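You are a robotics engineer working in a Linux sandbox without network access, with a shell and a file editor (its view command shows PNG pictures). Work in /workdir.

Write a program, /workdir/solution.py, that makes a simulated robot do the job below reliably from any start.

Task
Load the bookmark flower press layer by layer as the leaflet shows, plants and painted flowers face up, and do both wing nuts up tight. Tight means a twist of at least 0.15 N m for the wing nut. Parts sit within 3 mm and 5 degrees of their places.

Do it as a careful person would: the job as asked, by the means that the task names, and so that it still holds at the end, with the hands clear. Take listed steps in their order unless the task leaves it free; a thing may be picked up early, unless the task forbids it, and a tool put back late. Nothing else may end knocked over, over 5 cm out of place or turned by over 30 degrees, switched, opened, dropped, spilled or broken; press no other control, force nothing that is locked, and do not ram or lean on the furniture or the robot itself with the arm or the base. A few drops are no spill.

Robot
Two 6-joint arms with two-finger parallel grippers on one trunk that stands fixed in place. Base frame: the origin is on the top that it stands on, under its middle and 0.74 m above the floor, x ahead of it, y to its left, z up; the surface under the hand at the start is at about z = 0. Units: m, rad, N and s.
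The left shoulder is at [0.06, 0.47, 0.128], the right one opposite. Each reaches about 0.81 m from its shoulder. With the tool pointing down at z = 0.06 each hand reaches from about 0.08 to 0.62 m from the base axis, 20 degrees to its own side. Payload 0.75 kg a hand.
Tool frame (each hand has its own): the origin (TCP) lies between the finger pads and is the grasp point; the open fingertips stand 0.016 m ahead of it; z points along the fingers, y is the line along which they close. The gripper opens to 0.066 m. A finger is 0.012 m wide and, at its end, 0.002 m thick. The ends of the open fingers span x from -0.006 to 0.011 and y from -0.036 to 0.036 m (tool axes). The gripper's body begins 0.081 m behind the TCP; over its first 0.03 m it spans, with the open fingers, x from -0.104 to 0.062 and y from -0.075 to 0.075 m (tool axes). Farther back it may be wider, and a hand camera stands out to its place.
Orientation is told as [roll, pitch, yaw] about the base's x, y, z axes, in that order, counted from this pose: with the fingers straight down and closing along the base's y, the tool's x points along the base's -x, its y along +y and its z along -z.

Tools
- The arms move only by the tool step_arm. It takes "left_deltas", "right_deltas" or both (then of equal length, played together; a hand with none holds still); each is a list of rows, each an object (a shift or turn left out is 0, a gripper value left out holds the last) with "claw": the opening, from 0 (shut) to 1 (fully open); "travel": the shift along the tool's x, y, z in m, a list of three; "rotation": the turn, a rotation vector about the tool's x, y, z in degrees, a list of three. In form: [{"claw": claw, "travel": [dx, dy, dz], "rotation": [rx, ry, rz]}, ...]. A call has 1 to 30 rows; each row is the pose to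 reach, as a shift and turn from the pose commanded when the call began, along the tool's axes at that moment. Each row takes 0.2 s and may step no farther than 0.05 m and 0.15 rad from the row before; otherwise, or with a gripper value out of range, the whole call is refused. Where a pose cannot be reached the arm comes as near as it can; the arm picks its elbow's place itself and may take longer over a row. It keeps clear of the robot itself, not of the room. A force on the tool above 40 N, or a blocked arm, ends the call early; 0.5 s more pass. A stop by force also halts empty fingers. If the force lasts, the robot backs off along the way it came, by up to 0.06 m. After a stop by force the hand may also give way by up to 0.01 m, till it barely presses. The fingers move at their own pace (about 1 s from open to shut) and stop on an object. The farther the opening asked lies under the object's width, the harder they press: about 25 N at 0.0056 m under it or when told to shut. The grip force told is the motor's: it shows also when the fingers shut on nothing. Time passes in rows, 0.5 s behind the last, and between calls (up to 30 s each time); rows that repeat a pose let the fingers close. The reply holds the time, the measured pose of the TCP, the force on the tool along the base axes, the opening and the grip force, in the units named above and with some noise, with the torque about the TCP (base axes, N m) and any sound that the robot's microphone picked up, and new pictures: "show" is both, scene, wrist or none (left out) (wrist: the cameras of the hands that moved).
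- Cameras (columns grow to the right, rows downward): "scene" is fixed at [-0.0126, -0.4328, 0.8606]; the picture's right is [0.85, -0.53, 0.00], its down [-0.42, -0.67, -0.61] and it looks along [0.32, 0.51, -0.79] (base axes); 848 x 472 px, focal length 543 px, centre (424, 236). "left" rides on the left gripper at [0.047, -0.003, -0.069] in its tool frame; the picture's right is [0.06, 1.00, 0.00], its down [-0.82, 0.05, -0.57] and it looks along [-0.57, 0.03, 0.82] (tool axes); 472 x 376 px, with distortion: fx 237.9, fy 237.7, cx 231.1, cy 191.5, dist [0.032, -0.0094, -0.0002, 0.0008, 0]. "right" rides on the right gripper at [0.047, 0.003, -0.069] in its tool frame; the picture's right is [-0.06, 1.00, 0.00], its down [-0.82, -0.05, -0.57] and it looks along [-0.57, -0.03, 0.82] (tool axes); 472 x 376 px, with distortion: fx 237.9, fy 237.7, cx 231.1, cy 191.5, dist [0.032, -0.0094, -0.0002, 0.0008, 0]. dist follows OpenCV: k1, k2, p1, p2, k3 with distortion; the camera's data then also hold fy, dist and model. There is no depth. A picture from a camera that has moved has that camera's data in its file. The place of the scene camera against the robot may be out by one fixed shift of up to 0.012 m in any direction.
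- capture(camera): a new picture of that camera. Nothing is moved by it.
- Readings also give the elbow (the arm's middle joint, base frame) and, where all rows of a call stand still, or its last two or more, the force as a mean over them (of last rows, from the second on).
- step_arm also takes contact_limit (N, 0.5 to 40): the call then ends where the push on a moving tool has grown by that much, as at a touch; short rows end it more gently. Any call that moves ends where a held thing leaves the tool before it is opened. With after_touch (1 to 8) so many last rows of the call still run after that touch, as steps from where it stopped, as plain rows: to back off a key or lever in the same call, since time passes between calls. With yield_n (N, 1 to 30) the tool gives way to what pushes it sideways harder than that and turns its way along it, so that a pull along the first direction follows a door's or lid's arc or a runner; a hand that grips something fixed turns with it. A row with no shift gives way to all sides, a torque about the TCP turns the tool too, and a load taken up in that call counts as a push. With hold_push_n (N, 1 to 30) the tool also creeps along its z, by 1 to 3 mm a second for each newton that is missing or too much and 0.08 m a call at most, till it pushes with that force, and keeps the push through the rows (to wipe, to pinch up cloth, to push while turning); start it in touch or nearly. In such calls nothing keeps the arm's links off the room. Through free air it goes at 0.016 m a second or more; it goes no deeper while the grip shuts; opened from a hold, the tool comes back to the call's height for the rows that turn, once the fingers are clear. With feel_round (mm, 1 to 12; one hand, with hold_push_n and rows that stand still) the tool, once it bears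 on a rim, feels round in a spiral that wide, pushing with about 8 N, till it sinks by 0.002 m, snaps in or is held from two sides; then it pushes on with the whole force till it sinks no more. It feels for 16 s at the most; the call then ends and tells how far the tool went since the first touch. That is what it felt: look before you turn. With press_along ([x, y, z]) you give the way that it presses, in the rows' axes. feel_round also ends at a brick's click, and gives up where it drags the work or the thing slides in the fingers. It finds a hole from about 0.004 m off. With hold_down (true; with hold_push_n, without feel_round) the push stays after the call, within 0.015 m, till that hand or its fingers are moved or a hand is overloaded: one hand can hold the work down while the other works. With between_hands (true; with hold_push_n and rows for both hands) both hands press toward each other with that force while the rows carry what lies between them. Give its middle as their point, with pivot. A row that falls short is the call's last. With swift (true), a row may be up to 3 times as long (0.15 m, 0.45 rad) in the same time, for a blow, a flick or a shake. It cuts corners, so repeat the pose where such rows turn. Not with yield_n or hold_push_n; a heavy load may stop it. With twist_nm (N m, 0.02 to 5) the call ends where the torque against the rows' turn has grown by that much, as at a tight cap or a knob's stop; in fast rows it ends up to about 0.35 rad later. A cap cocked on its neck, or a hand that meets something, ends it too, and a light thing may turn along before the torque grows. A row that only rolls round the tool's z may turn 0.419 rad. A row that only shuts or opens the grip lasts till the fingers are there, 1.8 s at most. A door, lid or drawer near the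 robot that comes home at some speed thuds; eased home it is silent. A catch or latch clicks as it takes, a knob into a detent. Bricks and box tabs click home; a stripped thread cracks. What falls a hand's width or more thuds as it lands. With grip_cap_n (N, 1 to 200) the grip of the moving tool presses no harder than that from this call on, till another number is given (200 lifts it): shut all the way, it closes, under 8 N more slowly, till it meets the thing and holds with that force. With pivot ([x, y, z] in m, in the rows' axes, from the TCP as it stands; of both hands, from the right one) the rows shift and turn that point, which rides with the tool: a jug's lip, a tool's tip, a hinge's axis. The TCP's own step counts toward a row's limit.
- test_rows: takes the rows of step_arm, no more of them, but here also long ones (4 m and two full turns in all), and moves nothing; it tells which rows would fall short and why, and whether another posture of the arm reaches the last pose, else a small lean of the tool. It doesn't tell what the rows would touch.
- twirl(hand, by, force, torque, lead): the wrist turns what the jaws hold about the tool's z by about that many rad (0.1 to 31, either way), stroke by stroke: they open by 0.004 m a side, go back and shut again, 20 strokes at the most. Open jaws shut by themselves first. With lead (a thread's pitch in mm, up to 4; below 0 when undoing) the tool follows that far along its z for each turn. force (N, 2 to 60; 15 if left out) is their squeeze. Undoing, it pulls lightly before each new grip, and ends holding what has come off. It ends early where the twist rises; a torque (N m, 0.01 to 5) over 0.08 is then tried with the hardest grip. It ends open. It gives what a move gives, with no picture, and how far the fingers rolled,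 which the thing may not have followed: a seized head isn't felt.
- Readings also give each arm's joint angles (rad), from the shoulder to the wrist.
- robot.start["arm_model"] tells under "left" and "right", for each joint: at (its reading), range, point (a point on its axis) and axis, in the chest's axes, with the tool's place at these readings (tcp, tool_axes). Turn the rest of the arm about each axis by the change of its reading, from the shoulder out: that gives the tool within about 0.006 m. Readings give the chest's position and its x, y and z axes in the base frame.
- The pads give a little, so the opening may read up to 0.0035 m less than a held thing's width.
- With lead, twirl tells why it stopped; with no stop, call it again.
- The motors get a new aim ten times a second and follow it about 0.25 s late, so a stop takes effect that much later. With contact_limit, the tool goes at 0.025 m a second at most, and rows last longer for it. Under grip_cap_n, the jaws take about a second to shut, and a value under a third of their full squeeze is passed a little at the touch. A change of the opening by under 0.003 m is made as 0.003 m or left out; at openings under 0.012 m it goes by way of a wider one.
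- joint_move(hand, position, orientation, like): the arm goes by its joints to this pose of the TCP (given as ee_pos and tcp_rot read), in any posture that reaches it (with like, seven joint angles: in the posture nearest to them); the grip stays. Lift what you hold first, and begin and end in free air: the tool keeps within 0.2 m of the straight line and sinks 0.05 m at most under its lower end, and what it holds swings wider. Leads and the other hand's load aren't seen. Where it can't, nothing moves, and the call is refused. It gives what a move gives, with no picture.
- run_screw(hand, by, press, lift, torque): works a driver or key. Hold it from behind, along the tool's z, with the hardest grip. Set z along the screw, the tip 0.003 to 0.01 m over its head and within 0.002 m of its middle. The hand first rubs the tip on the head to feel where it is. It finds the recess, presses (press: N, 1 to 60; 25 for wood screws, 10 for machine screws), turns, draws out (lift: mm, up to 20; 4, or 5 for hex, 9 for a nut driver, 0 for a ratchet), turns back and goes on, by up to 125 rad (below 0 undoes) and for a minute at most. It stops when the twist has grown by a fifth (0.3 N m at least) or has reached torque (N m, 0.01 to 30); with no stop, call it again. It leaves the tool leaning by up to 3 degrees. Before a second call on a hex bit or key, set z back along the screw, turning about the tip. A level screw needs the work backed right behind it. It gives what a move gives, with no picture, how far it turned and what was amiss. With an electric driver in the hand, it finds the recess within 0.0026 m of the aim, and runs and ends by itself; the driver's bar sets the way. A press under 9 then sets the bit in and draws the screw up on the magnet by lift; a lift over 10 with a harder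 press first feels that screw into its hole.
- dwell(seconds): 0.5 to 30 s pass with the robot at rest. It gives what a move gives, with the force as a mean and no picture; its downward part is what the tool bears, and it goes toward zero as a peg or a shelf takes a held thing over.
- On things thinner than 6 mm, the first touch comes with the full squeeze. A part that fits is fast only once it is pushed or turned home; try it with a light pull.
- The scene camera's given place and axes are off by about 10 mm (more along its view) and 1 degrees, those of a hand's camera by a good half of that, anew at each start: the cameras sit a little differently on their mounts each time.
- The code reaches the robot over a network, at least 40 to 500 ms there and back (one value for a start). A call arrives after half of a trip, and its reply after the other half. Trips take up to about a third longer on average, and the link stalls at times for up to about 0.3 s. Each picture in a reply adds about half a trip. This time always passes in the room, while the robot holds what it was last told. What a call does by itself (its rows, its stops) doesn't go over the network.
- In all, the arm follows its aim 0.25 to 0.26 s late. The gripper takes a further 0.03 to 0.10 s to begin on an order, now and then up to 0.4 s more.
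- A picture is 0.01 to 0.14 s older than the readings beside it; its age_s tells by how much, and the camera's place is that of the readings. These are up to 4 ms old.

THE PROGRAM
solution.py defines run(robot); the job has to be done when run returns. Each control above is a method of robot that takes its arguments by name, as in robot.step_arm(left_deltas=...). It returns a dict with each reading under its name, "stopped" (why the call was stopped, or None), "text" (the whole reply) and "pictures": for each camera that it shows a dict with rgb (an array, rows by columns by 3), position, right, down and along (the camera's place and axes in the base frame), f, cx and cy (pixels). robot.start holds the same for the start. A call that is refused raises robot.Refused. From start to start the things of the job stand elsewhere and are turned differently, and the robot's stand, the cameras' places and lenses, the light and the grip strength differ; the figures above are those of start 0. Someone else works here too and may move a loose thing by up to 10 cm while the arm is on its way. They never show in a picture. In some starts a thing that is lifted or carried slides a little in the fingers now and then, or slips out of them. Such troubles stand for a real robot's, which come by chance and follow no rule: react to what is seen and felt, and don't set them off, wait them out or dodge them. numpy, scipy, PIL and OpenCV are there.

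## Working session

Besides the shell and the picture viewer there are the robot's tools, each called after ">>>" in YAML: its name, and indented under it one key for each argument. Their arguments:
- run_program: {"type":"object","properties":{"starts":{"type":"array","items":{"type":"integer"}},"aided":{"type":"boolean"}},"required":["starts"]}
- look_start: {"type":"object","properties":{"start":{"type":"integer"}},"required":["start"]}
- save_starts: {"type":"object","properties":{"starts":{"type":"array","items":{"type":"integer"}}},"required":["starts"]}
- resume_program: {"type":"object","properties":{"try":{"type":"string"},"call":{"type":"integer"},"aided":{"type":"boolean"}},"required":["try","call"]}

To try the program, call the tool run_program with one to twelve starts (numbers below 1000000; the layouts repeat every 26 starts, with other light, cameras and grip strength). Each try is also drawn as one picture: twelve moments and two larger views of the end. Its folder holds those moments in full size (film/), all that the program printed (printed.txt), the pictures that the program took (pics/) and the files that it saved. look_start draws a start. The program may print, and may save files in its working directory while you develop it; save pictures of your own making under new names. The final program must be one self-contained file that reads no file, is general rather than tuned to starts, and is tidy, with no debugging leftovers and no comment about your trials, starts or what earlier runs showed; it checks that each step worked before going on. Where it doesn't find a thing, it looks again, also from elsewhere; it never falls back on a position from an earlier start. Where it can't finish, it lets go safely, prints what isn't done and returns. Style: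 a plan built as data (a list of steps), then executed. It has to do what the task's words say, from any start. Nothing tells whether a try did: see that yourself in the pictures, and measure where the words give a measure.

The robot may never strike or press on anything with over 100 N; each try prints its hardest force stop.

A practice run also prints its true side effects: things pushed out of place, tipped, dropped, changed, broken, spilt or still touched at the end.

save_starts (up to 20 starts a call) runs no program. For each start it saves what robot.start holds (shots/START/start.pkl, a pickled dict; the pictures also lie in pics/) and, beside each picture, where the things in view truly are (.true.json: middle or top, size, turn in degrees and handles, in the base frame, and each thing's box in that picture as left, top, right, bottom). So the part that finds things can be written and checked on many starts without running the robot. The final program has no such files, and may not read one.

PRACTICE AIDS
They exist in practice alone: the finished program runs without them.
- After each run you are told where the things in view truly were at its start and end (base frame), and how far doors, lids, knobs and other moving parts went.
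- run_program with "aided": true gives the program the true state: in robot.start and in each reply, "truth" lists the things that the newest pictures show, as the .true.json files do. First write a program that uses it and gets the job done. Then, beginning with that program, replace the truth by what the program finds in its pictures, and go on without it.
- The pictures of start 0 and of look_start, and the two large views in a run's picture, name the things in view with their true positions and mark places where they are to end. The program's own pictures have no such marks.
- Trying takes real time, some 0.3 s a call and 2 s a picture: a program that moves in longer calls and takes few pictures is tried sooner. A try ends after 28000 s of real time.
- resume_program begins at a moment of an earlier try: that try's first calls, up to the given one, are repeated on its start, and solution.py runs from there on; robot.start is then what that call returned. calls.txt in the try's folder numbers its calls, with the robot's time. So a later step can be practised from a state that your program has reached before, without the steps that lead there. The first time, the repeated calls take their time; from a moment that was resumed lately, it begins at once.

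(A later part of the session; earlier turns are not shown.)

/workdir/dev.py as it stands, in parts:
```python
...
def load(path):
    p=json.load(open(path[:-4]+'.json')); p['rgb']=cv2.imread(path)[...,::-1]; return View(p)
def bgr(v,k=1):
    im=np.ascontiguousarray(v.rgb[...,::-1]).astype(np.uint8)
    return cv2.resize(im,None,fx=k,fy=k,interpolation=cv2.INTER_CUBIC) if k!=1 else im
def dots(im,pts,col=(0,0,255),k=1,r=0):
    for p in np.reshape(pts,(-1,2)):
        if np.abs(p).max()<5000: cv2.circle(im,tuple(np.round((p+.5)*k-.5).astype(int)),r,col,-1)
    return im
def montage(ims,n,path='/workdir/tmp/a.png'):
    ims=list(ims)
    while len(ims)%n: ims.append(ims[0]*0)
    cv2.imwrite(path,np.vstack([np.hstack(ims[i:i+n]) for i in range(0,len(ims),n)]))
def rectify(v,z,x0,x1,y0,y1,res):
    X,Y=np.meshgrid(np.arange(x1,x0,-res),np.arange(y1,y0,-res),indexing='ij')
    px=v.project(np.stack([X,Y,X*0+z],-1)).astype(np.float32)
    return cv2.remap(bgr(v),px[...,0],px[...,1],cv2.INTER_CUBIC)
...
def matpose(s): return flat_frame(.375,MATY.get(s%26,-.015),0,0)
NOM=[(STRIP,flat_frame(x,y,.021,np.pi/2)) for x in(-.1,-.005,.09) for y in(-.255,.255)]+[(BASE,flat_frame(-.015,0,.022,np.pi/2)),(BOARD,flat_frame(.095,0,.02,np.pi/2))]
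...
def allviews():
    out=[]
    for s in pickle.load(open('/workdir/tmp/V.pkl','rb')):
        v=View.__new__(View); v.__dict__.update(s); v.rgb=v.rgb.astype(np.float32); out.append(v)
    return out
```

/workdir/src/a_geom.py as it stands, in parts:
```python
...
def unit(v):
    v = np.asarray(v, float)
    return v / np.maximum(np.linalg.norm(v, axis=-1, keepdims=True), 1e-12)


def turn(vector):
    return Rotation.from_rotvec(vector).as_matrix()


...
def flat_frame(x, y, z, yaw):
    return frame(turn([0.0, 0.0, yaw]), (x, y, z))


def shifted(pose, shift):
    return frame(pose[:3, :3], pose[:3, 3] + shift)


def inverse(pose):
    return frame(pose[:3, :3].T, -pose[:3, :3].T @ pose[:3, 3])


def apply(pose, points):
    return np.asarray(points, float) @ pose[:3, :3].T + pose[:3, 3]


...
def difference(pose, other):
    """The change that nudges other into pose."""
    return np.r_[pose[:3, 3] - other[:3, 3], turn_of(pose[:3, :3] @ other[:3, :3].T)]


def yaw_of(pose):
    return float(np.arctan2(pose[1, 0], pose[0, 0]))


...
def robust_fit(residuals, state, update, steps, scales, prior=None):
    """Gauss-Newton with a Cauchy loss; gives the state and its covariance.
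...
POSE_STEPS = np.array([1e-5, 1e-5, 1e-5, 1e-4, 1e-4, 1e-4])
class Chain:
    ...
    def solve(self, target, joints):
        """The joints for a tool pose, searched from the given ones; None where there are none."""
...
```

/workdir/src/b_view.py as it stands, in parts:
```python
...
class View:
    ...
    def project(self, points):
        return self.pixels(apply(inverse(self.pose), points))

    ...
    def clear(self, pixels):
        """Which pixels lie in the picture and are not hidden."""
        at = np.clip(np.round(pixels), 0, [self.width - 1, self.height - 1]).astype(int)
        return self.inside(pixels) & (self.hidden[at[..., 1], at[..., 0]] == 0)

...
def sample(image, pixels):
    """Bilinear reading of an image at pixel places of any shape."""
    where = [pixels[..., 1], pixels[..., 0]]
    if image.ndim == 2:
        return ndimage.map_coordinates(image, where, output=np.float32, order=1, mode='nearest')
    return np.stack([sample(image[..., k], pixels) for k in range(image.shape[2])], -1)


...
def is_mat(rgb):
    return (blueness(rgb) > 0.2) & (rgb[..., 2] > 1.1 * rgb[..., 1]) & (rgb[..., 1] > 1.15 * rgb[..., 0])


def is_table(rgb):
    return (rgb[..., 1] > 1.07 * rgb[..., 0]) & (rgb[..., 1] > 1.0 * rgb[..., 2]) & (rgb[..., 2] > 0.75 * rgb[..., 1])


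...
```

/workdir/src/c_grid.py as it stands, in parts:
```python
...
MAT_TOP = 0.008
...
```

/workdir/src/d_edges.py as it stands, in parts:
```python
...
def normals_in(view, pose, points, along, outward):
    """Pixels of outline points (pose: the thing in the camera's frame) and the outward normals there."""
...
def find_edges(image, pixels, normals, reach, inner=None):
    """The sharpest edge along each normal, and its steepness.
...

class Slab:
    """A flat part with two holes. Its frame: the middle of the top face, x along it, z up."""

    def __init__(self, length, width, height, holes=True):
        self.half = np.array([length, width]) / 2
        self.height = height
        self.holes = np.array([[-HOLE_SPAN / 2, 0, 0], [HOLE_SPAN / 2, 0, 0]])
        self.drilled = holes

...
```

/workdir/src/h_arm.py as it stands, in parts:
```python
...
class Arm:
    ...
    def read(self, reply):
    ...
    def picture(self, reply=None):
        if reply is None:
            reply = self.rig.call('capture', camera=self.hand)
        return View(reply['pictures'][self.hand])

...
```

```bash
cd /workdir && python - <<'E'
s=open('src/d_edges.py').read()
i=s.index('class Slab:')
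s=s[:i]+'''def fit_outline(views, shape, guess, spread, reaches=(10, 6, 3, 2, 1.5), axes=None):
    """The pose of a shape, the share of its visible outline that fits, and the covariance.

    spread says how far the guess may be out, along and about the given axes (the mat's, if left out).
    """
    basis = np.kron(np.eye(2), np.eye(3) if axes is None else axes[:3, :3])
    pose, cover, error, shown = guess, np.diag(np.square(spread)), np.zeros(0), 0
    for reach in reaches:
        found = [shape.find(view, pose, reach) for view in views]
        weights = np.concatenate([part[3] for part in found])
        shown = len(weights)
        if np.count_nonzero(weights) < 10:
            return pose, 0.0, cover

        def errors(state):
            return weights * np.concatenate([((view.project(apply(state, points)) - spots) * normals).sum(1)
                                             for view, (points, spots, normals, _) in zip(views, found)])
        pose, cover = robust_fit(errors, pose, nudged, POSE_STEPS, [reach / 3, reach / 4],
                                 lambda p: difference(p, guess) @ basis / spread)
        error = errors(pose)[weights > 0] / np.sqrt(weights[weights > 0])
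    return pose, float((np.abs(error) < 0.8).sum()) / max(shown, 30), cover


def circle(count):
    """Unit vectors round the z axis, and the directions along the circle at them."""
    angle = np.linspace(0, 2 * np.pi, count, endpoint=False)
    ring = np.stack([np.cos(angle), np.sin(angle), 0 * angle], 1)
    return ring, np.cross([0, 0, 1.0], ring)


NO_EDGES = (np.zeros((0, 3)), np.zeros((0, 2)), np.zeros((0, 2)), np.zeros(0))


class Flat:
    """A flat part with holes. Its frame: the middle of the top face, x along it, z up."""

    half, height, holes = np.zeros(2), 0.0, np.zeros((1, 3))

    def corners(self):
        return np.array([[x * self.half[0], y * self.half[1], z] for z in (0, -self.height)
                         for x, y in ((-1, -1), (1, -1), (1, 1), (-1, 1))])

    def mouths(self):
        """Where the bolts go in."""
        return self.holes - [0, 0, self.height]

    def hide(self, view, pose, margin=3):
        corners = self.corners()
        points = apply(pose, (corners[:, None, None] + (corners[:, None] - corners[:, None, None])
                              * np.linspace(0, 1, 7)[:, None]).reshape(-1, 3))
        points = points[apply(inverse(view.pose), points)[:, 2] > 0.015]
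        if len(points) > 2:
            view.hide(cv2.convexHull(view.project(points).astype(np.float32))[:, 0], margin)

    def find(self, view, pose, reach):
        """The outline points that show, where their edges are found, the normals, and weights (0: no edge)."""
        seen = inverse(view.pose) @ pose
        face = view.pixels(apply(seen, self.face()))
        points, along, outward, weight = self.edges(inverse(seen)[:3, 3])
        pixels, normals = normals_in(view, seen, points, along, outward)
        shown = view.clear(pixels + 2 * normals) & view.clear(pixels - 2 * normals)
        shown &= apply(seen, points)[:, 2] > 0.02
        if view.clear(face).sum() < 12 or shown.sum() < 12:
            return NO_EDGES
        colour = np.median(sample(view.rgb, face[view.clear(face)]), 0)

        def like_top(colours):
            tint = np.linalg.norm(unit(colours + 10) - unit(colour + 10), axis=-1)
            shade = np.minimum(colours.sum(-1) / (colour.sum() + 1), 0.85) / 0.85
            return np.exp(-(tint / 0.12) ** 2) * shade ** 3

        spots, rise = find_edges(view.rgb, pixels[shown], normals[shown], reach, like_top)
        return points[shown], spots, normals[shown], weight[shown] * np.clip(rise / 12, 0, 1) * (rise > 3)


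class Slab(Flat):
    """A board or a sheet."""

    def __init__(self, length, width, height, drilled=True):
        self.half = np.array([length, width]) / 2
        self.height = height
        self.holes = np.array([[-HOLE_SPAN / 2, 0, 0], [HOLE_SPAN / 2, 0, 0]])
        self.drilled = drilled

    def face(self):
        x, y = np.meshgrid(np.linspace(-0.92, 0.92, 60), np.linspace(-0.85, 0.85, 15))
        return np.stack([x.ravel() * self.half[0], y.ravel() * self.half[1], 0 * x.ravel()], 1)

    def edges(self, eye):
        """Outline points seen from eye: places, directions along and outward, and how sharply each is defined."""
        parts = []
        for axis, count in ((0, 16), (1, 44)):
            for sign in (-1, 1):
                along, outward = np.eye(3)[1 - axis], sign * np.eye(3)[axis]
                wall = self.height * (sign * eye[axis] - self.half[axis]) / (eye @ eye)
                points = np.outer(np.linspace(-1, 1, count) * (self.half[1 - axis] - 0.004), along)
                points += outward * self.half[axis] - [0, 0, self.height / 2 if 0 < wall < 0.012 else 0]
                parts.append((points, np.tile(along, (count, 1)), np.tile(outward, (count, 1)),
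                              np.full(count, 1.0 if wall < 0.001 else 0.4)))
        ring, along = circle(20)
        for hole in self.holes if self.drilled else ():
            parts.append((hole + HOLE_RADIUS * ring, along, -ring, np.ones(20)))
        return [np.concatenate(part) for part in zip(*parts)]


class Washer(Flat):
    half, height, bore = np.array([0.01, 0.01]), 0.002, 0.0035

    def face(self):
        return np.vstack([radius * circle(24)[0] for radius in (0.0055, 0.008)])

    def edges(self, eye):
        ring, along = circle(48)
        wall = self.height * (ring @ eye - self.half[0]) / (eye @ eye)
        rim = self.half[0] * ring - np.outer((wall > 0) & (wall < 0.006), [0, 0, self.height / 2])
        return (np.vstack([rim, self.bore * ring[::2]]), np.vstack([along, along[::2]]),
                np.vstack([ring, -ring[::2]]), np.r_[np.where(wall > 0, 0.5, 1.0), np.ones(24)])


HOLE_SPAN = 0.166
HOLE_RADIUS = 0.0038
STRIP = Slab(0.19, 0.054, 0.004)
BOARD = Slab(0.2, 0.058, 0.012)
BASE = Slab(0.2, 0.058, 0.014, drilled=False)
WASHER = Washer()
BASE_TOP = MAT_TOP + BASE.height
BOLT_TOP = 0.068


def greyness(rgb):
    return np.exp(-((rgb.max(-1) - rgb.min(-1)) / (rgb.max(-1) + 10) / 0.2) ** 2)


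class Bolts:
    """The bright upper parts of both bolts, in the frame of the base."""

    RADIUS, TIP_RADIUS, BRIGHT_FROM = 0.003, 0.0021, 0.044

    def __init__(self, stack_top):
        self.heights = np.arange(BOLT_TOP - 0.0015, max(stack_top + 0.002, self.BRIGHT_FROM), -0.0012) - BASE_TOP
        self.tips = BASE.holes + [0, 0, BOLT_TOP - BASE_TOP]

    def shafts(self):
        return BASE.holes[:, None] + np.outer(self.heights, [0, 0, 1.0])

    def find(self, view, pose, reach):
        seen = inverse(view.pose) @ pose
        eye, parts = inverse(seen)[:3, 3], [NO_EDGES]
        ring, along = circle(16)
        for tip, shaft in zip(self.tips, self.shafts()):
            depth = apply(seen, tip)[2]
            if depth < 0.03:
                continue
            radius = view.focal[0] * self.RADIUS / depth
            side = unit(np.cross([0, 0, 1.0], eye - tip))
            outward = np.repeat([side, -side], len(shaft), 0)
            lines = [(np.vstack([shaft, shaft]) + self.RADIUS * outward, np.tile([0, 0, 1.0], (len(outward), 1)),
                      outward, view.rgb, greyness, min(reach, radius))]
            if radius > 3.5:
                lines.append((tip + self.TIP_RADIUS * ring, along, ring, -view.rgb.min(2), None,
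                              min(reach, 0.5 * radius)))
            for points, run, out, image, inner, span in lines:
                pixels, normals = normals_in(view, seen, points, run, out)
                shown = view.clear(pixels + 2 * normals) & view.clear(pixels - 2 * normals)
                if shown.any():
                    spots, rise = find_edges(image, pixels[shown], normals[shown], np.ceil(2 * span) / 2, inner)
                    parts.append((points[shown], spots, normals[shown], np.clip(rise / 12, 0, 1) * (rise > 3)))
        return [np.concatenate(part) for part in zip(*parts)]
'''
open('src/d_edges.py','w').write(s)
E
cat > src/f_find.py <<'E'


# ---------------------------------------------------------------- finding parts

SHAPES = {'card': STRIP, 'pansy sheet': STRIP, 'blotter': STRIP, 'fern sheet': STRIP,
          'top board': BOARD, 'base': BASE, 'washer': WASHER}
RAIL_TOP = 0.017


class Part:
    """A thing that was seen: what it is, its pose over the mat, and the picture that showed it."""

    def __init__(self, kind, pose, view):
        self.kind, self.pose, self.view = kind, pose, view
        self.shape = SHAPES[kind]


def materials(rgb):
    """Masks of what the colours may be made of."""
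    shape = rgb.shape[:-1]
    hsv = cv2.cvtColor(np.asarray(rgb, np.float32).reshape(-1, 1, 3) / 255, cv2.COLOR_RGB2HSV).reshape(*shape, 3)
    hue, colour, light = hsv[..., 0], hsv[..., 1], hsv[..., 2]

    def hues(low, high):
        return (hue - low) % 360 < high - low

    return {'ground': is_mat(rgb) | (is_table(rgb) & (colour > 0.1) & (colour < 0.4)),
            'wood': hues(20, 42) & (colour > 0.28) & (colour < 0.7) & (light > 0.3),
            'pink': hues(310, 370) & (colour > 0.14) & (colour < 0.42) & (light > 0.45),
            'white': (colour < 0.15) & (light > 0.55),
            'grey': (colour < 0.22) & (light > 0.25),
            'green': hues(75, 150) & (colour > 0.28),
            'violet': hues(250, 345) & (colour > 0.42) & (light > 0.3),
            'paint': (hues(-15, 14) | hues(45, 65)) & (colour > 0.6) & (light > 0.4)}


class Plan:
    """A picture laid out flat at one height, as seen from above."""

    def __init__(self, view, z, step, reach):
        height = view.pose[2, 3] - z
        self.middle = view.pose[:2, 3] + 0.8 * height * view.pose[:2, 2]
        self.step, self.size = step, 2 * int(min(reach, 2.2 * height) / step)
        self.spots = self.place(np.stack(np.meshgrid(*[np.arange(self.size)] * 2), -1))
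        points = np.concatenate([self.spots, np.full((self.size, self.size, 1), z)], -1)
        pixels = view.project(points).astype(np.float32)
        self.rgb = cv2.remap(view.rgb, pixels[..., 0], pixels[..., 1], cv2.INTER_LINEAR)
        self.clear = view.clear(pixels) & (apply(inverse(view.pose), points)[..., 2] > 0.02)
        self.clear &= np.linalg.norm(self.spots - view.pose[:2, 3], axis=-1) < 2.6 * height

    def place(self, cells):
        return self.middle + (np.asarray(cells) - self.size / 2) * self.step

    def oblongs(self, evidence, half):
        """Places and yaws of oblongs of this size; evidence is above zero on them and below it on the ground."""
        image = np.dstack([evidence, np.maximum(evidence, 0)]).astype(np.float32) * self.clear[..., None]
        inner = tuple(int(n) | 1 for n in 2 * half / self.step)
        outer = tuple(n + 2 * int(0.008 / self.step) for n in inner)
        best, yaws = np.zeros(evidence.shape, np.float32), np.zeros(evidence.shape)
        for yaw in range(0, 180, 5):
            matrix = cv2.getRotationMatrix2D((self.size / 2, self.size / 2), yaw, 1)
            turned = cv2.warpAffine(image, matrix, evidence.shape)
            inside = cv2.boxFilter(turned, -1, inner, normalize=False, borderType=cv2.BORDER_CONSTANT)
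            around = cv2.boxFilter(turned[..., 1], -1, outer, normalize=False, borderType=cv2.BORDER_CONSTANT)
            score = (inside[..., 0] - 1.5 * (around - inside[..., 1])) / np.prod(inner)
            score = cv2.warpAffine(score, matrix, evidence.shape, flags=cv2.WARP_INVERSE_MAP | cv2.INTER_LINEAR)
            yaws[score > best] = np.radians(yaw)
            best = np.maximum(best, score)
        found = []
        while best.max() > 0.25 and len(found) < 5:
            at = np.unravel_index(best.argmax(), best.shape)
            found.append((*self.spots[at], yaws[at]))
            local = (self.spots - self.spots[at]) @ turn([0, 0, yaws[at]])[:2, :2]
            best[(np.abs(local) < half * [1.7, 1.5]).all(-1)] = 0
        return found


def shares_on(view, points):
    """How much of the points shows, and the shares of the materials there."""
    pixels = view.project(points)
    shown = view.clear(pixels) & (apply(inverse(view.pose), points)[:, 2] > 0.02)
    masks = materials(sample(view.rgb, pixels))
    return shown.mean(), {name: (mask & shown).sum() / max(shown.sum(), 1) for name, mask in masks.items()}


def slab_kind(view, pose):
    """What a slab is, told by its face; None where too little of it shows."""
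    shown, share = shares_on(view, apply(pose, STRIP.face()))
    if shown < 0.5:
        return None
    if share['pink'] > 0.75:
        return 'blotter'
    if share['white'] > 0.35 and max(share['green'], share['violet']) > 0.04:
        return 'fern sheet' if share['green'] > share['violet'] else 'pansy sheet'
    if share['wood'] > 0.5 and share['paint'] > 0.05:
        return 'top board'
    return 'card' if share['wood'] > 0.8 else None


def has_bolts(view, pose, stack_top):
    """Whether a slab at this pose has the bolts standing on it."""
    press = flat_frame(*pose[:2, 3], BASE_TOP, yaw_of(pose))
    looks = [shares_on(view, apply(press, shaft)) for shaft in Bolts(stack_top).shafts()]
    return any(shown > 0.5 and share['grey'] > 0.6 for shown, share in looks)


def fit_lying(views, shape, guess):
    """The pose of a flat part that lies still, laid level where it is so, and the share of its outline that fits."""
    pose, share, cover = fit_outline(views, shape, guess, np.array([0.01, 0.01, 0.008, 0.08, 0.08, 0.1]))
    levels = np.array([RAIL_TOP, MAT_TOP, 0.0]) + shape.height
    level = levels[np.abs(levels - pose[2, 3]).argmin()]
    if abs(level - pose[2, 3]) < 0.002 + 3 * np.sqrt(cover[2, 2]):
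        eye = views[0].pose[:3, 3]
        middle = eye + (pose[:3, 3] - eye) * (level - eye[2]) / (pose[2, 3] - eye[2])
        flat, flat_share, _ = fit_outline(views, shape, flat_frame(*middle, yaw_of(pose)),
                                          np.array([0.005, 0.005, 1e-5, 1e-4, 1e-4, 0.05]), (5, 3, 2, 1.5))
        if flat_share > share - 0.08:
            return flat, flat_share
    return pose, share


def slab_guesses(view, z):
    plan = Plan(view, z, 0.002, 0.42)
    masks = materials(plan.rgb)
    faces = (masks['wood'] | masks['paint'], masks['pink'], masks['white'] | masks['green'] | masks['violet'])
    return [flat_frame(x, y, z, yaw) for face in faces
            for x, y, yaw in plan.oblongs(1.0 * face - (masks['ground'] & ~face), STRIP.half + 0.001)]


def find_slabs(view):
    """The boards and sheets that lie loose in a picture."""
    parts = []
    for guess in slab_guesses(view, 0.02):
        kind = slab_kind(view, guess)
        if kind is None:
            continue
        if kind == 'card':
            pose, share, _ = fit_outline([view], BASE, shifted(guess, [0, 0, BASE_TOP - guess[2, 3]]), ON_MAT)
            if share > 0.5 and has_bolts(view, pose, BASE_TOP):
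                parts.append(Part('base', pose, view))
                continue
        pose, share = fit_lying([view], SHAPES[kind], guess)
        if share > 0.6 and -0.002 < pose[2, 3] < 0.06 and slab_kind(view, pose) == kind:
            parts.append(Part(kind, pose, view))
    return parts


ON_MAT = np.array([0.01, 0.01, 1e-5, 1e-4, 1e-4, 0.1])


def find_washers(view):
    plan = Plan(view, RAIL_TOP, 0.001, 0.25)
    grey = np.float32(materials(plan.rgb)['grey'] & ~is_table(plan.rgb) & plan.clear)
    radius = np.hypot(*np.meshgrid(*[np.arange(-16, 17)] * 2))
    face, around = (radius > 4) & (radius < 8.6), (radius > 12) & (radius < 16)
    score = cv2.filter2D(grey, -1, np.float32(face / face.sum() - around / around.sum()))
    parts = []
    for _ in range(6):
        at = np.unravel_index(score.argmax(), score.shape)
        if score[at] < 0.55:
            break
        score[np.linalg.norm(plan.spots - plan.spots[at], axis=-1) < 0.015] = 0
        pose, share = fit_lying([view], WASHER, flat_frame(*plan.spots[at], RAIL_TOP, 0))
        if share > 0.6 and -0.004 < pose[2, 3] < 0.06:
            parts.append(Part('washer', pose, view))
    return parts
E
cat > t.py <<'E'
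from dev import *
import time
V=allviews()
t0=time.time(); bad=0; cnt={}
for i,v in enumerate(V):
    s=v.tag[0]; T={}
    for f in glob.glob(f'shots/{s}/pics/*.true.json'):
        for t in json.load(open(f))['things']: T[(t['name'],tuple(t['centre']))]=t
    for p in find_slabs(v)+find_washers(v):
        c=apply(matpose(s),p.pose[:3,3]); key=p.kind.split()[0]
        d=[np.r_[c[:2]-t['centre'][:2],c[2]-(t['foot_top_z'][1] if key!='base' else .022)] for t in T.values() if key in t['name']]
        d=min(d,key=np.linalg.norm) if d else np.ones(3)
        cnt[p.kind]=cnt.get(p.kind,0)+1
        if np.linalg.norm(d)>.0015: print(i,v.tag,p.kind,c,d*1e3,'dist %.2f'%np.linalg.norm(v.pose[:3,3]-p.pose[:3,3]))
print(cnt,(time.time()-t0)/len(V))
E
python t.py
```

```text
0 (1, 'right') base [ 0.3598 -0.013   0.022 ] [-0.21    1.9796 -0.0001] dist 0.22
3 (1, 'right') washer [0.6257 0.0523 0.01  ] [365.6506  42.3178  -9.    ] dist 0.42
5 (1, 'right') card [ 0.3602 -0.0352  0.0226] [-104.8267  234.7827    1.6056] dist 0.30
6 (1, 'right') card [ 0.3601 -0.0351  0.0227] [-104.9181  234.9145    1.6641] dist 0.30
8 (1, 'right') pansy sheet [ 0.3718 -0.2705  0.0189] [ 1.7926 -0.4577 -2.1296] dist 0.23
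9 (1, 'left') washer [0.0604 0.0338 0.011 ] [-199.5761   23.7885   -7.9872] dist 0.39
10 (1, 'left') top board [ 0.4727 -0.015   0.02  ] [ 2.733   0.0134 -0.    ] dist 0.29
11 (1, 'left') washer [0.554  0.0029 0.019 ] [294.0436  -7.1401   0.    ] dist 0.35
12 (1, 'left') top board [ 0.4717 -0.0166  0.018 ] [ 1.6733 -1.5905 -1.9836] dist 0.31
12 (1, 'left') washer [0.557  0.0012 0.0167] [296.9632  -8.7605  -2.2732] dist 0.36
15 (1, 'left') card [ 0.3612 -0.0127  0.0244] [  86.2106 -252.6911    3.3778] dist 0.35
17 (1, 'left') base [ 0.3598 -0.017   0.022 ] [-0.2341 -2.0222 -0.0001] dist 0.23
17 (1, 'left') fern sheet [0.3717 0.2403 0.019 ] [ 1.663   0.2845 -1.9939] dist 0.24
18 (3, 'right') base [ 0.3598 -0.0132  0.022 ] [-0.1816  1.7759 -0.0001] dist 0.22
23 (3, 'right') card [ 0.3597 -0.0348  0.023 ] [-105.2683  235.2198    1.988 ] dist 0.30
29 (3, 'left') washer [0.5815 0.0533 0.019 ] [321.4618  43.2709   0.    ] dist 0.34
29 (3, 'left') washer [0.5545 0.0021 0.019 ] [294.4843  -7.907    0.    ] dist 0.34
29 (3, 'left') washer [0.5749 0.0425 0.019 ] [314.8846  32.4668   0.    ] dist 0.34
30 (3, 'left') top board [ 0.4717 -0.017   0.0178] [ 1.6986 -1.9525 -2.1923] dist 0.30
30 (3, 'left') washer [0.5622 0.1076 0.0168] [302.1694  97.6144  -2.2394] dist 0.32
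30 (3, 'left') washer [0.5558 0.0093 0.019 ] [295.8415  -0.6703   0.    ] dist 0.34
31 (3, 'left') card [ 0.4665 -0.2699  0.0194] [ 1.5144  0.0577 -1.6086] dist 0.50
33 (3, 'left') card [ 0.3623 -0.0091  0.026 ] [  87.3235 -249.0623    4.9808] dist 0.34
33 (3, 'left') washer [0.6069 0.0504 0.014 ] [346.9464  40.4293  -5.04  ] dist 0.32
36 (4, 'right') base [ 0.3598 -0.013   0.022 ] [-0.206   2.0096 -0.    ] dist 0.22
38 (4, 'right') washer [0.5879 0.1152 0.019 ] [327.8743 105.1953  -0.    ] dist 0.43
39 (4, 'right') top board [ 0.4711 -0.0141  0.0186] [ 1.1317  0.8504 -1.4443] dist 0.28
41 (4, 'right') card [ 0.3595 -0.0356  0.0235] [-105.4896  234.4068    2.4516] dist 0.30
47 (4, 'left') washer [0.5691 0.0238 0.019 ] [309.0914  13.8466   0.    ] dist 0.33
48 (4, 'left') washer [0.5638 0.1092 0.017 ] [303.8028  99.1739  -1.9697] dist 0.32
49 (4, 'left') pansy sheet [ 0.3698 -0.267   0.021 ] [-0.1905  2.998   0.0001] dist 0.47
50 (4, 'left') card [0.3594 0.0078 0.0234] [  84.4452 -232.2322    2.448 ] dist 0.32
52 (4, 'left') washer [ 0.2877 -0.191   0.0123] [  27.7359 -150.9543   -6.7414] dist 0.30
53 (4, 'left') base [ 0.3599 -0.0168  0.022 ] [-0.0704 -1.8353 -0.0001] dist 0.21
54 (0, 'left') base [0.3604 0.032  0.022 ] [ 0.378  -2.9903 -0.    ] dist 0.44
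56 (1, 'right') blotter [ 0.8081 -0.074   0.021 ] [ 343.1488 -313.9925    0.    ] dist 0.57
59 (3, 'left') card [ 0.3583 -0.014   0.0279] [  83.3095 -254.0026    6.9365] dist 0.43
64 (6, 'left') base [ 0.3601 -0.0166  0.022 ] [ 0.1456 -1.6177 -0.0001] dist 0.41
65 (6, 'right') base [ 0.3601 -0.0649  0.022 ] [  0.0894 -49.9032  -0.0002] dist 0.27
65 (6, 'right') top board [ 0.4701 -0.0651  0.02  ] [  0.0909 -50.1291   0.    ] dist 0.31
65 (6, 'right') pansy sheet [ 0.3702 -0.3197  0.021 ] [  0.1945 -49.7293   0.    ] dist 0.33
66 (7, 'left') base [ 0.3606 -0.0176  0.022 ] [ 0.554  -2.6452 -0.    ] dist 0.42
66 (7, 'left') washer [0.5355 0.0156 0.019 ] [275.545    5.6478  -0.    ] dist 0.48
68 (8, 'left') base [ 0.36   -0.0178  0.022 ] [-0.036  -2.7877 -0.    ] dist 0.39
68 (8, 'left') card [0.4175 0.5434 0.021 ] [142.5205 303.3954  -0.    ] dist 0.50
69 (8, 'right') card [0.7583 0.1027 0.0204] [293.3188 372.7178  -0.6012] dist 0.56
70 (9, 'left') base [ 0.3603 -0.0176  0.022 ] [ 0.3021 -2.6153 -0.    ] dist 0.38
72 (10, 'left') card [0.2255 0.24   0.021 ] [-49.4692  -0.0043   0.0001] dist 0.37
72 (10, 'left') base [ 0.3117 -0.0152  0.022 ] [-48.296   -0.2109  -0.0001] dist 0.45
72 (10, 'left') blotter [0.4161 0.2401 0.021 ] [-48.9494   0.0512   0.0001] dist 0.44
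72 (10, 'left') fern sheet [0.3208 0.24   0.021 ] [-49.2109   0.0281   0.0001] dist 0.40
72 (10, 'left') washer [0.2104 0.0099 0.019 ] [-49.6447  -0.0889  -0.    ] dist 0.43
72 (10, 'left') washer [ 0.2103 -0.04    0.019 ] [-49.6919  -0.0468  -0.    ] dist 0.45
74 (11, 'left') top board [ 0.4732 -0.016   0.0172] [ 3.1966 -1.041  -2.7944] dist 0.43
75 (11, 'right') base [ 0.3599 -0.0647  0.022 ] [ -0.0655 -49.7291  -0.0003] dist 0.28
75 (11, 'right') top board [ 0.4698 -0.0648  0.02  ] [ -0.2352 -49.796    0.    ] dist 0.32
75 (11, 'right') blotter [ 0.8065 -0.1227  0.021 ] [ 341.4868 -362.6541    0.    ] dist 0.57
75 (11, 'right') pansy sheet [ 0.3701 -0.3202  0.021 ] [  0.1486 -50.157    0.0001] dist 0.34
76 (12, 'left') base [0.3598 0.0341 0.022 ] [-0.2291 49.0871 -0.    ] dist 0.38
76 (12, 'left') blotter [0.4648 0.2898 0.021 ] [-0.1809 49.8161 -0.    ] dist 0.34
76 (12, 'left') fern sheet [0.3699 0.2896 0.021 ] [-0.1314 49.6316 -0.0001] dist 0.30
84 (16, 'right') base [0.7615 0.1193 0.022 ] [401.5123 134.3338   0.    ] dist 0.57
85 (17, 'left') base [ 0.3602 -0.0175  0.022 ] [ 0.1597 -2.5435 -0.    ] dist 0.37
87 (18, 'left') card [0.2254 0.24   0.021 ] [-49.5754  -0.0078  -0.0001] dist 0.33
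87 (18, 'left') blotter [0.4163 0.24   0.021 ] [-48.6921   0.0487   0.0001] dist 0.40
87 (18, 'left') fern sheet [0.3207 0.24   0.021 ] [-49.3068   0.0252   0.0001] dist 0.35
92 (21, 'left') card [ 0.3601 -0.0195  0.021 ] [-104.9295  250.4751    0.    ] dist 0.44
92 (21, 'left') washer [0.6194 0.1525 0.01  ] [359.3763 142.5177  -9.    ] dist 0.53
95 (23, 'left') card [ 0.3571 -0.0099  0.0321] [  82.0889 -249.9112   11.1124] dist 0.44
99 (25, 'left') card [ 0.3581 -0.0109  0.0267] [  83.1218 -250.9123    5.7396] dist 0.42
100 (25, 'right') base [ 0.3598 -0.0649  0.022 ] [ -0.1737 -49.8672  -0.0003] dist 0.28
100 (25, 'right') top board [ 0.4698 -0.0647  0.02  ] [ -0.2216 -49.719   -0.    ] dist 0.32
100 (25, 'right') blotter [ 0.7958 -0.129   0.021 ] [ 330.7979 -369.0015   -0.    ] dist 0.56
100 (25, 'right') pansy sheet [ 0.3701 -0.3201  0.021 ] [  0.0556 -50.093    0.0001] dist 0.35
{'base': 70, 'washer': 103, 'card': 53, 'top board': 44, 'blotter': 56, 'fern sheet': 33, 'pansy sheet': 29} 1.0057832510164468
```

```bash
cd /workdir && cat > t.py <<'E'
from dev import *
V=allviews(); ims=[]
T=flat_frame(-.015,0,.022,np.pi/2)
for i in (0,17,5,15):
    v=V[i]; k=5
    base,sh,_=fit_outline([v],BASE,T,ON_MAT); print(base[:3,3]*1e3,sh)
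    b2,sh,c=fit_outline([v],Bolts(.022),T,np.array([.003,.003,1e-5,1e-4,1e-4,.02]),(3,2,1.5,1.5)); print('  bolts',b2[:3,3]*1e3,np.degrees(yaw_of(b2)),sh,np.sqrt(np.diag(c))*1e3)
    im=bgr(v,k); dots(im,v.project(apply(T,BASE.corners())),(0,0,255),k,2)
    dots(im,BASE.find(v,base,2)[1],(0,255,0),k,1); dots(im,Bolts(.022).find(v,b2,1.5)[1],(255,0,255),k,1)
    im=cv2.copyMakeBorder(im,600,600,600,600,0); x,y=np.round(v.project(T[:3,3])*k).astype(int)+600
    ims.append(im[y-450:y+450,x-450:x+450])
montage(ims,2)
E
python t.py
```

```text
[-15.2101   1.988   21.9999] 0.9433962264150944
  bolts [-15.0321  -0.1917  22.    ] 89.99613132331703 0.6851851851851852 [ 1.4537  0.2042  0.01    0.1     0.1    17.507 ]
[-15.2339  -2.0335  21.9999] 0.9390243902439024
  bolts [-15.3514   0.1177  22.    ] 90.07224838311707 0.6851851851851852 [ 1.4611  0.1513  0.01    0.1     0.1    17.5108]
[-15.058    0.6057  22.    ] 0.4880952380952381
  bolts [-15.5387  -1.3175  21.9999] 89.88689538798931 0.9259259259259259 [ 1.4653  0.4988  0.01    0.1     0.1    17.5158]
[-16.5192  -0.9726  22.    ] 0.5131578947368421
  bolts [-14.7397   1.4806  21.9999] 89.94523468679935 0.7777777777777778 [ 1.4709  0.6993  0.01    0.1     0.1    17.5223]
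```

View /workdir/tmp/a.png

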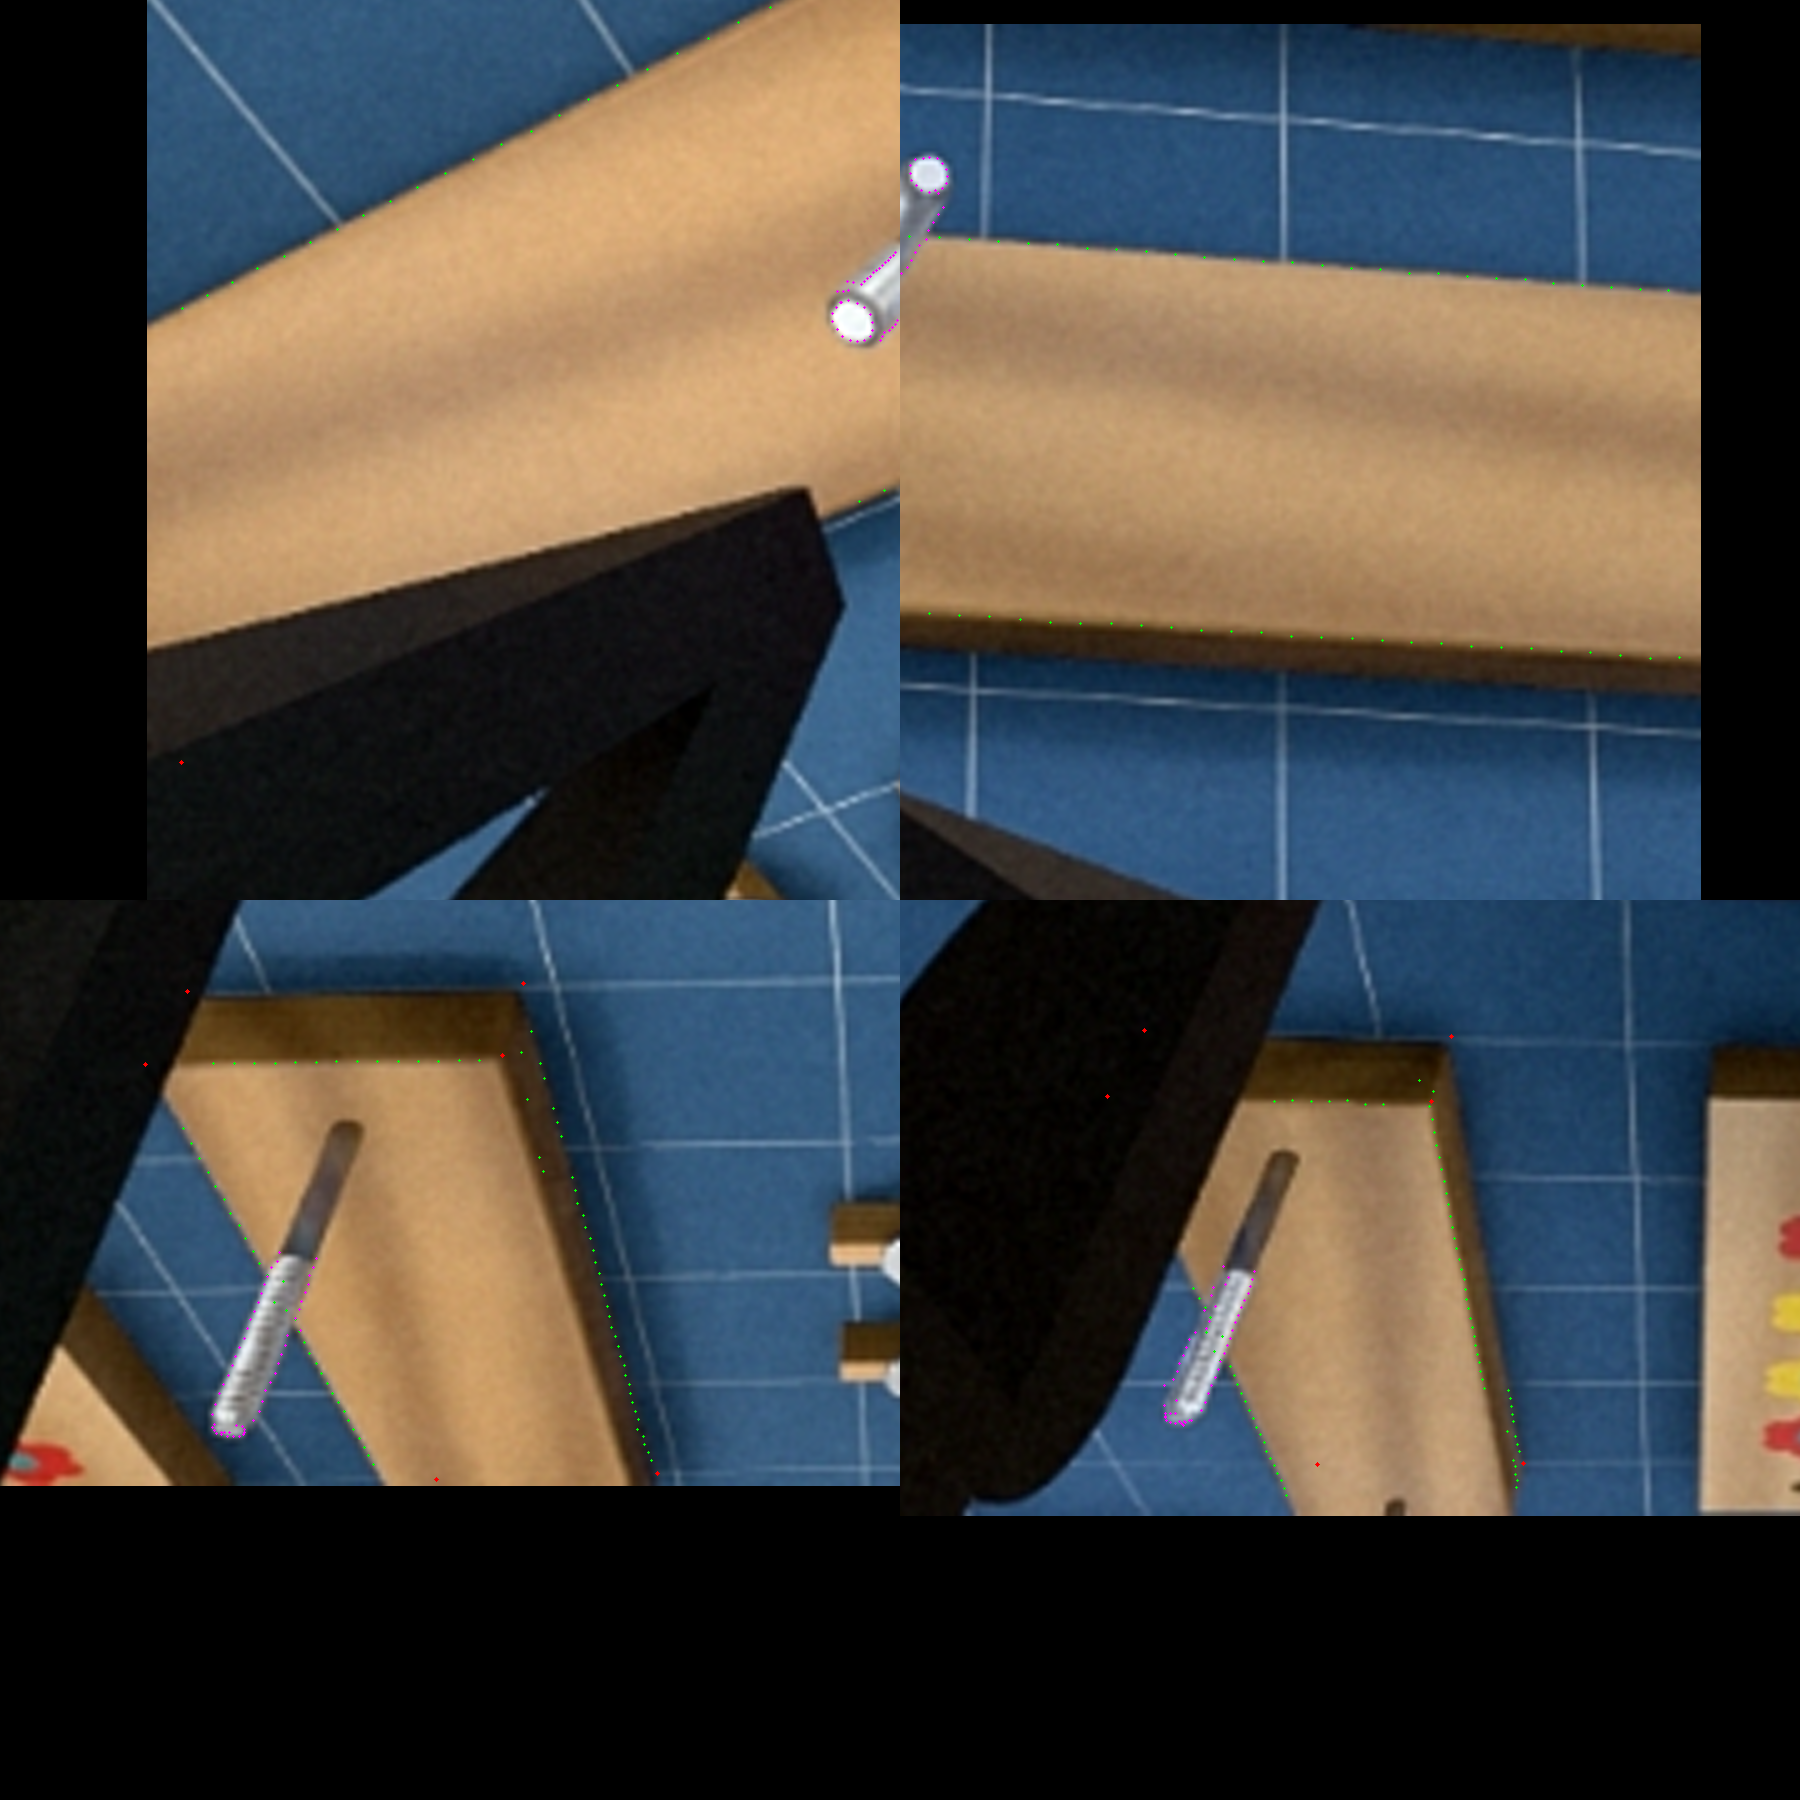

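```bash
cd /workdir && python - <<'E'
s=open('src/d_edges.py').read()
old=s[s.index("                wall = self.height * (sign * eye[axis]"):s.index("        ring, along = circle(20)")]
new='''                points = np.outer(np.linspace(-1, 1, count) * (self.half[1 - axis] - 0.004), along)
                points += outward * self.half[axis]
                parts.append(self.rim(eye, points, np.tile(along, (count, 1)), np.tile(outward, (count, 1))))
'''
s=s.replace(old,new)
s=s.replace('''    def hide(self, view, pose, margin=3):
        corners''','''    def rim(self, eye, points, along, outward):
        """Edge points with their weights; a wall that shows too narrow to be told apart counts by its middle."""
        sight = eye - points
        depth = np.linalg.norm(np.cross(sight, along), axis=1) * np.linalg.norm(sight, axis=1)
        wall = self.height * (sight * outward).sum(1) / depth
        narrow = (wall > 0) & (wall < 0.008)
        return points - np.outer(narrow, [0, 0, self.height / 2]), along, outward, np.where(wall < 0.001, 1.0, 0.4)

    def hide(self, view, pose, margin=3):
        corners''')
old=s[s.index("        wall = self.height * (ring @ eye"):s.index("HOLE_SPAN = 0.166")]
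new='''        parts = [self.rim(eye, self.half[0] * ring, along, ring),
                 (self.bore * ring[::2], along[::2], -ring[::2], np.ones(24))]
        return [np.concatenate(part) for part in zip(*parts)]


'''
s=s.replace(old,new)
open('src/d_edges.py','w').write(s)
E
cat > t.py <<'E'
from dev import *
V=allviews()
vs=[v for v in V if v.tag[0] in(1,3,4)]
for nm,slab,Ps in (('base',BASE,[NOM[6][1]]),('board',BOARD,[NOM[7][1]]),('strip',STRIP,[n[1] for n in NOM[:6]]),('washer',WASHER,[flat_frame(-.115,y,.019,0) for y in(-.025,.025)])):
    A=[];b=[];W=[]
    for v in vs:
      for P in Ps:
        pts,sp,no,w=slab.find(v,P,3)
        if len(pts)==0: continue
        ok=(np.linalg.norm(apply(P,pts)-v.pose[:3,3],axis=1)<.2)&(w>.9)
        pts,sp,no=pts[ok],sp[ok],no[ok]
        f=lambda q:((v.project(apply(P,q))-sp)*no).sum(1)
        e=f(pts)
        if nm=='washer':
            r=np.linalg.norm(pts[:,:2],axis=1,keepdims=True); u=pts*[1,1,0]/r
            D=[u*(r>.007),u*(r<.007),0*pts+[0,0,1]]
        else:
            c=np.sign(pts[:,:1])*[HOLE_SPAN/2,0,0]; hole=(np.linalg.norm(pts-c,axis=1)<.005)[:,None]
            end=(np.abs(np.abs(pts[:,0])-slab.half[0])<1e-6)[:,None]; side=~end&~hole
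            D=[end*np.sign(pts)*[1,0,0],side*np.sign(pts)*[0,1,0],0*pts+[0,0,1],hole*unit(pts-c),hole*np.sign(pts)*[1,0,0]]
        A.append(np.stack([(f(pts+1e-5*d)-e)/1e-2 for d in D],1)); b.append(e)
    A=np.vstack(A); b=np.concatenate(b); x=np.zeros(A.shape[1])
    for it in range(20):
        w=1/(1+((b+A@x)/.6)**2); x=-np.linalg.solve(A.T@(A*w[:,None])+1e-6*np.eye(len(x)),A.T@(w*b))
    print(nm,len(b),x,np.median(np.abs(b+A@x)))
E
python t.py
```

```text
base 648 [-0.     -0.2238 -0.2012 -0.     -0.    ] 0.1232813475058441
board 0 [-0. -0. -0. -0. -0.] nan
strip 3241 [ 0.0984 -0.0177 -0.2181  0.0255  0.0069] 0.11767749020170107
washer 385 [-0.0133 -0.1551 -0.5093] 0.14318547567662798
numpy/_core/fromnumeric.py:3860: RuntimeWarning: Mean of empty slice.
  return _methods._mean(a, axis=axis, dtype=dtype,
numpy/_core/_methods.py:144: RuntimeWarning: invalid value encountered in scalar divide
  ret = ret.dtype.type(ret / rcount)
```

```bash
cd /workdir && sed -i 's/slab.find(v,P,3)/slab.find(v,P,5)/; s/axis=1)<.2)&(w>.9)/axis=1)<.26)\&(w>.39)/' t.py && python t.py 2>&1 | head; grep -o '"name": "p[ar][^}]*' shots/3/pics/*scene*.true.json | cut -c1-140
```

```text
base 2795 [-0.4005 -0.3893  0.2652 -0.     -0.    ] 0.1469016969010618
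board 1337 [-0.0912 -0.0137 -0.2404 -0.0535 -0.0713] 0.0845108963184041
strip 6051 [ 0.0817 -0.0069 -0.2341  0.0382  0.0037] 0.1284826398867664
washer 2031 [-0.1677 -0.1273 -0.3119] 0.17733211313065333
"name": "pansy sheet", "centre": [0.37, -0.27, 0.019], "size": [0.19, 0.054, 0.004], "yaw": -90.0, "tilt": 0, "foot_top_z": [0.017, 0.021], 
"name": "painted top board", "centre": [0.47, -0.015, 0.014], "size": [0.2, 0.058, 0.012], "yaw": -90.0, "tilt": 0, "foot_top_z": [0.008, 0.
"name": "press base", "centre": [0.36, -0.015, 0.038], "size": [0.2, 0.058, 0.06], "yaw": -90.0, "tilt": 0, "foot_top_z": [0.008, 0.068], "b
```

```bash
cd /workdir && cat > t.py <<'E'
from dev import *
V=allviews(); ims=[]
T=flat_frame(-.015,0,.022,np.pi/2)
for i in (0,17,18,53,1,2):
    v=V[i]; ims.append(rectify(v,.022,-.055,.025,-.115,.115,.00025))
    im=ims[-1]
    for y in(-.1,.1): cv2.line(im,(int((.115-y)/.00025),0),(int((.115-y)/.00025),60),(0,0,255),1)
    for x in(-.044,.014): cv2.line(im,(0,int((.025-x)/.00025)),(90,int((.025-x)/.00025)),(0,0,255),1); cv2.line(im,(830,int((.025-x)/.00025)),(920,int((.025-x)/.00025)),(0,0,255),1)
montage(ims,2)
E
python t.py
```

```text
(no output)
```

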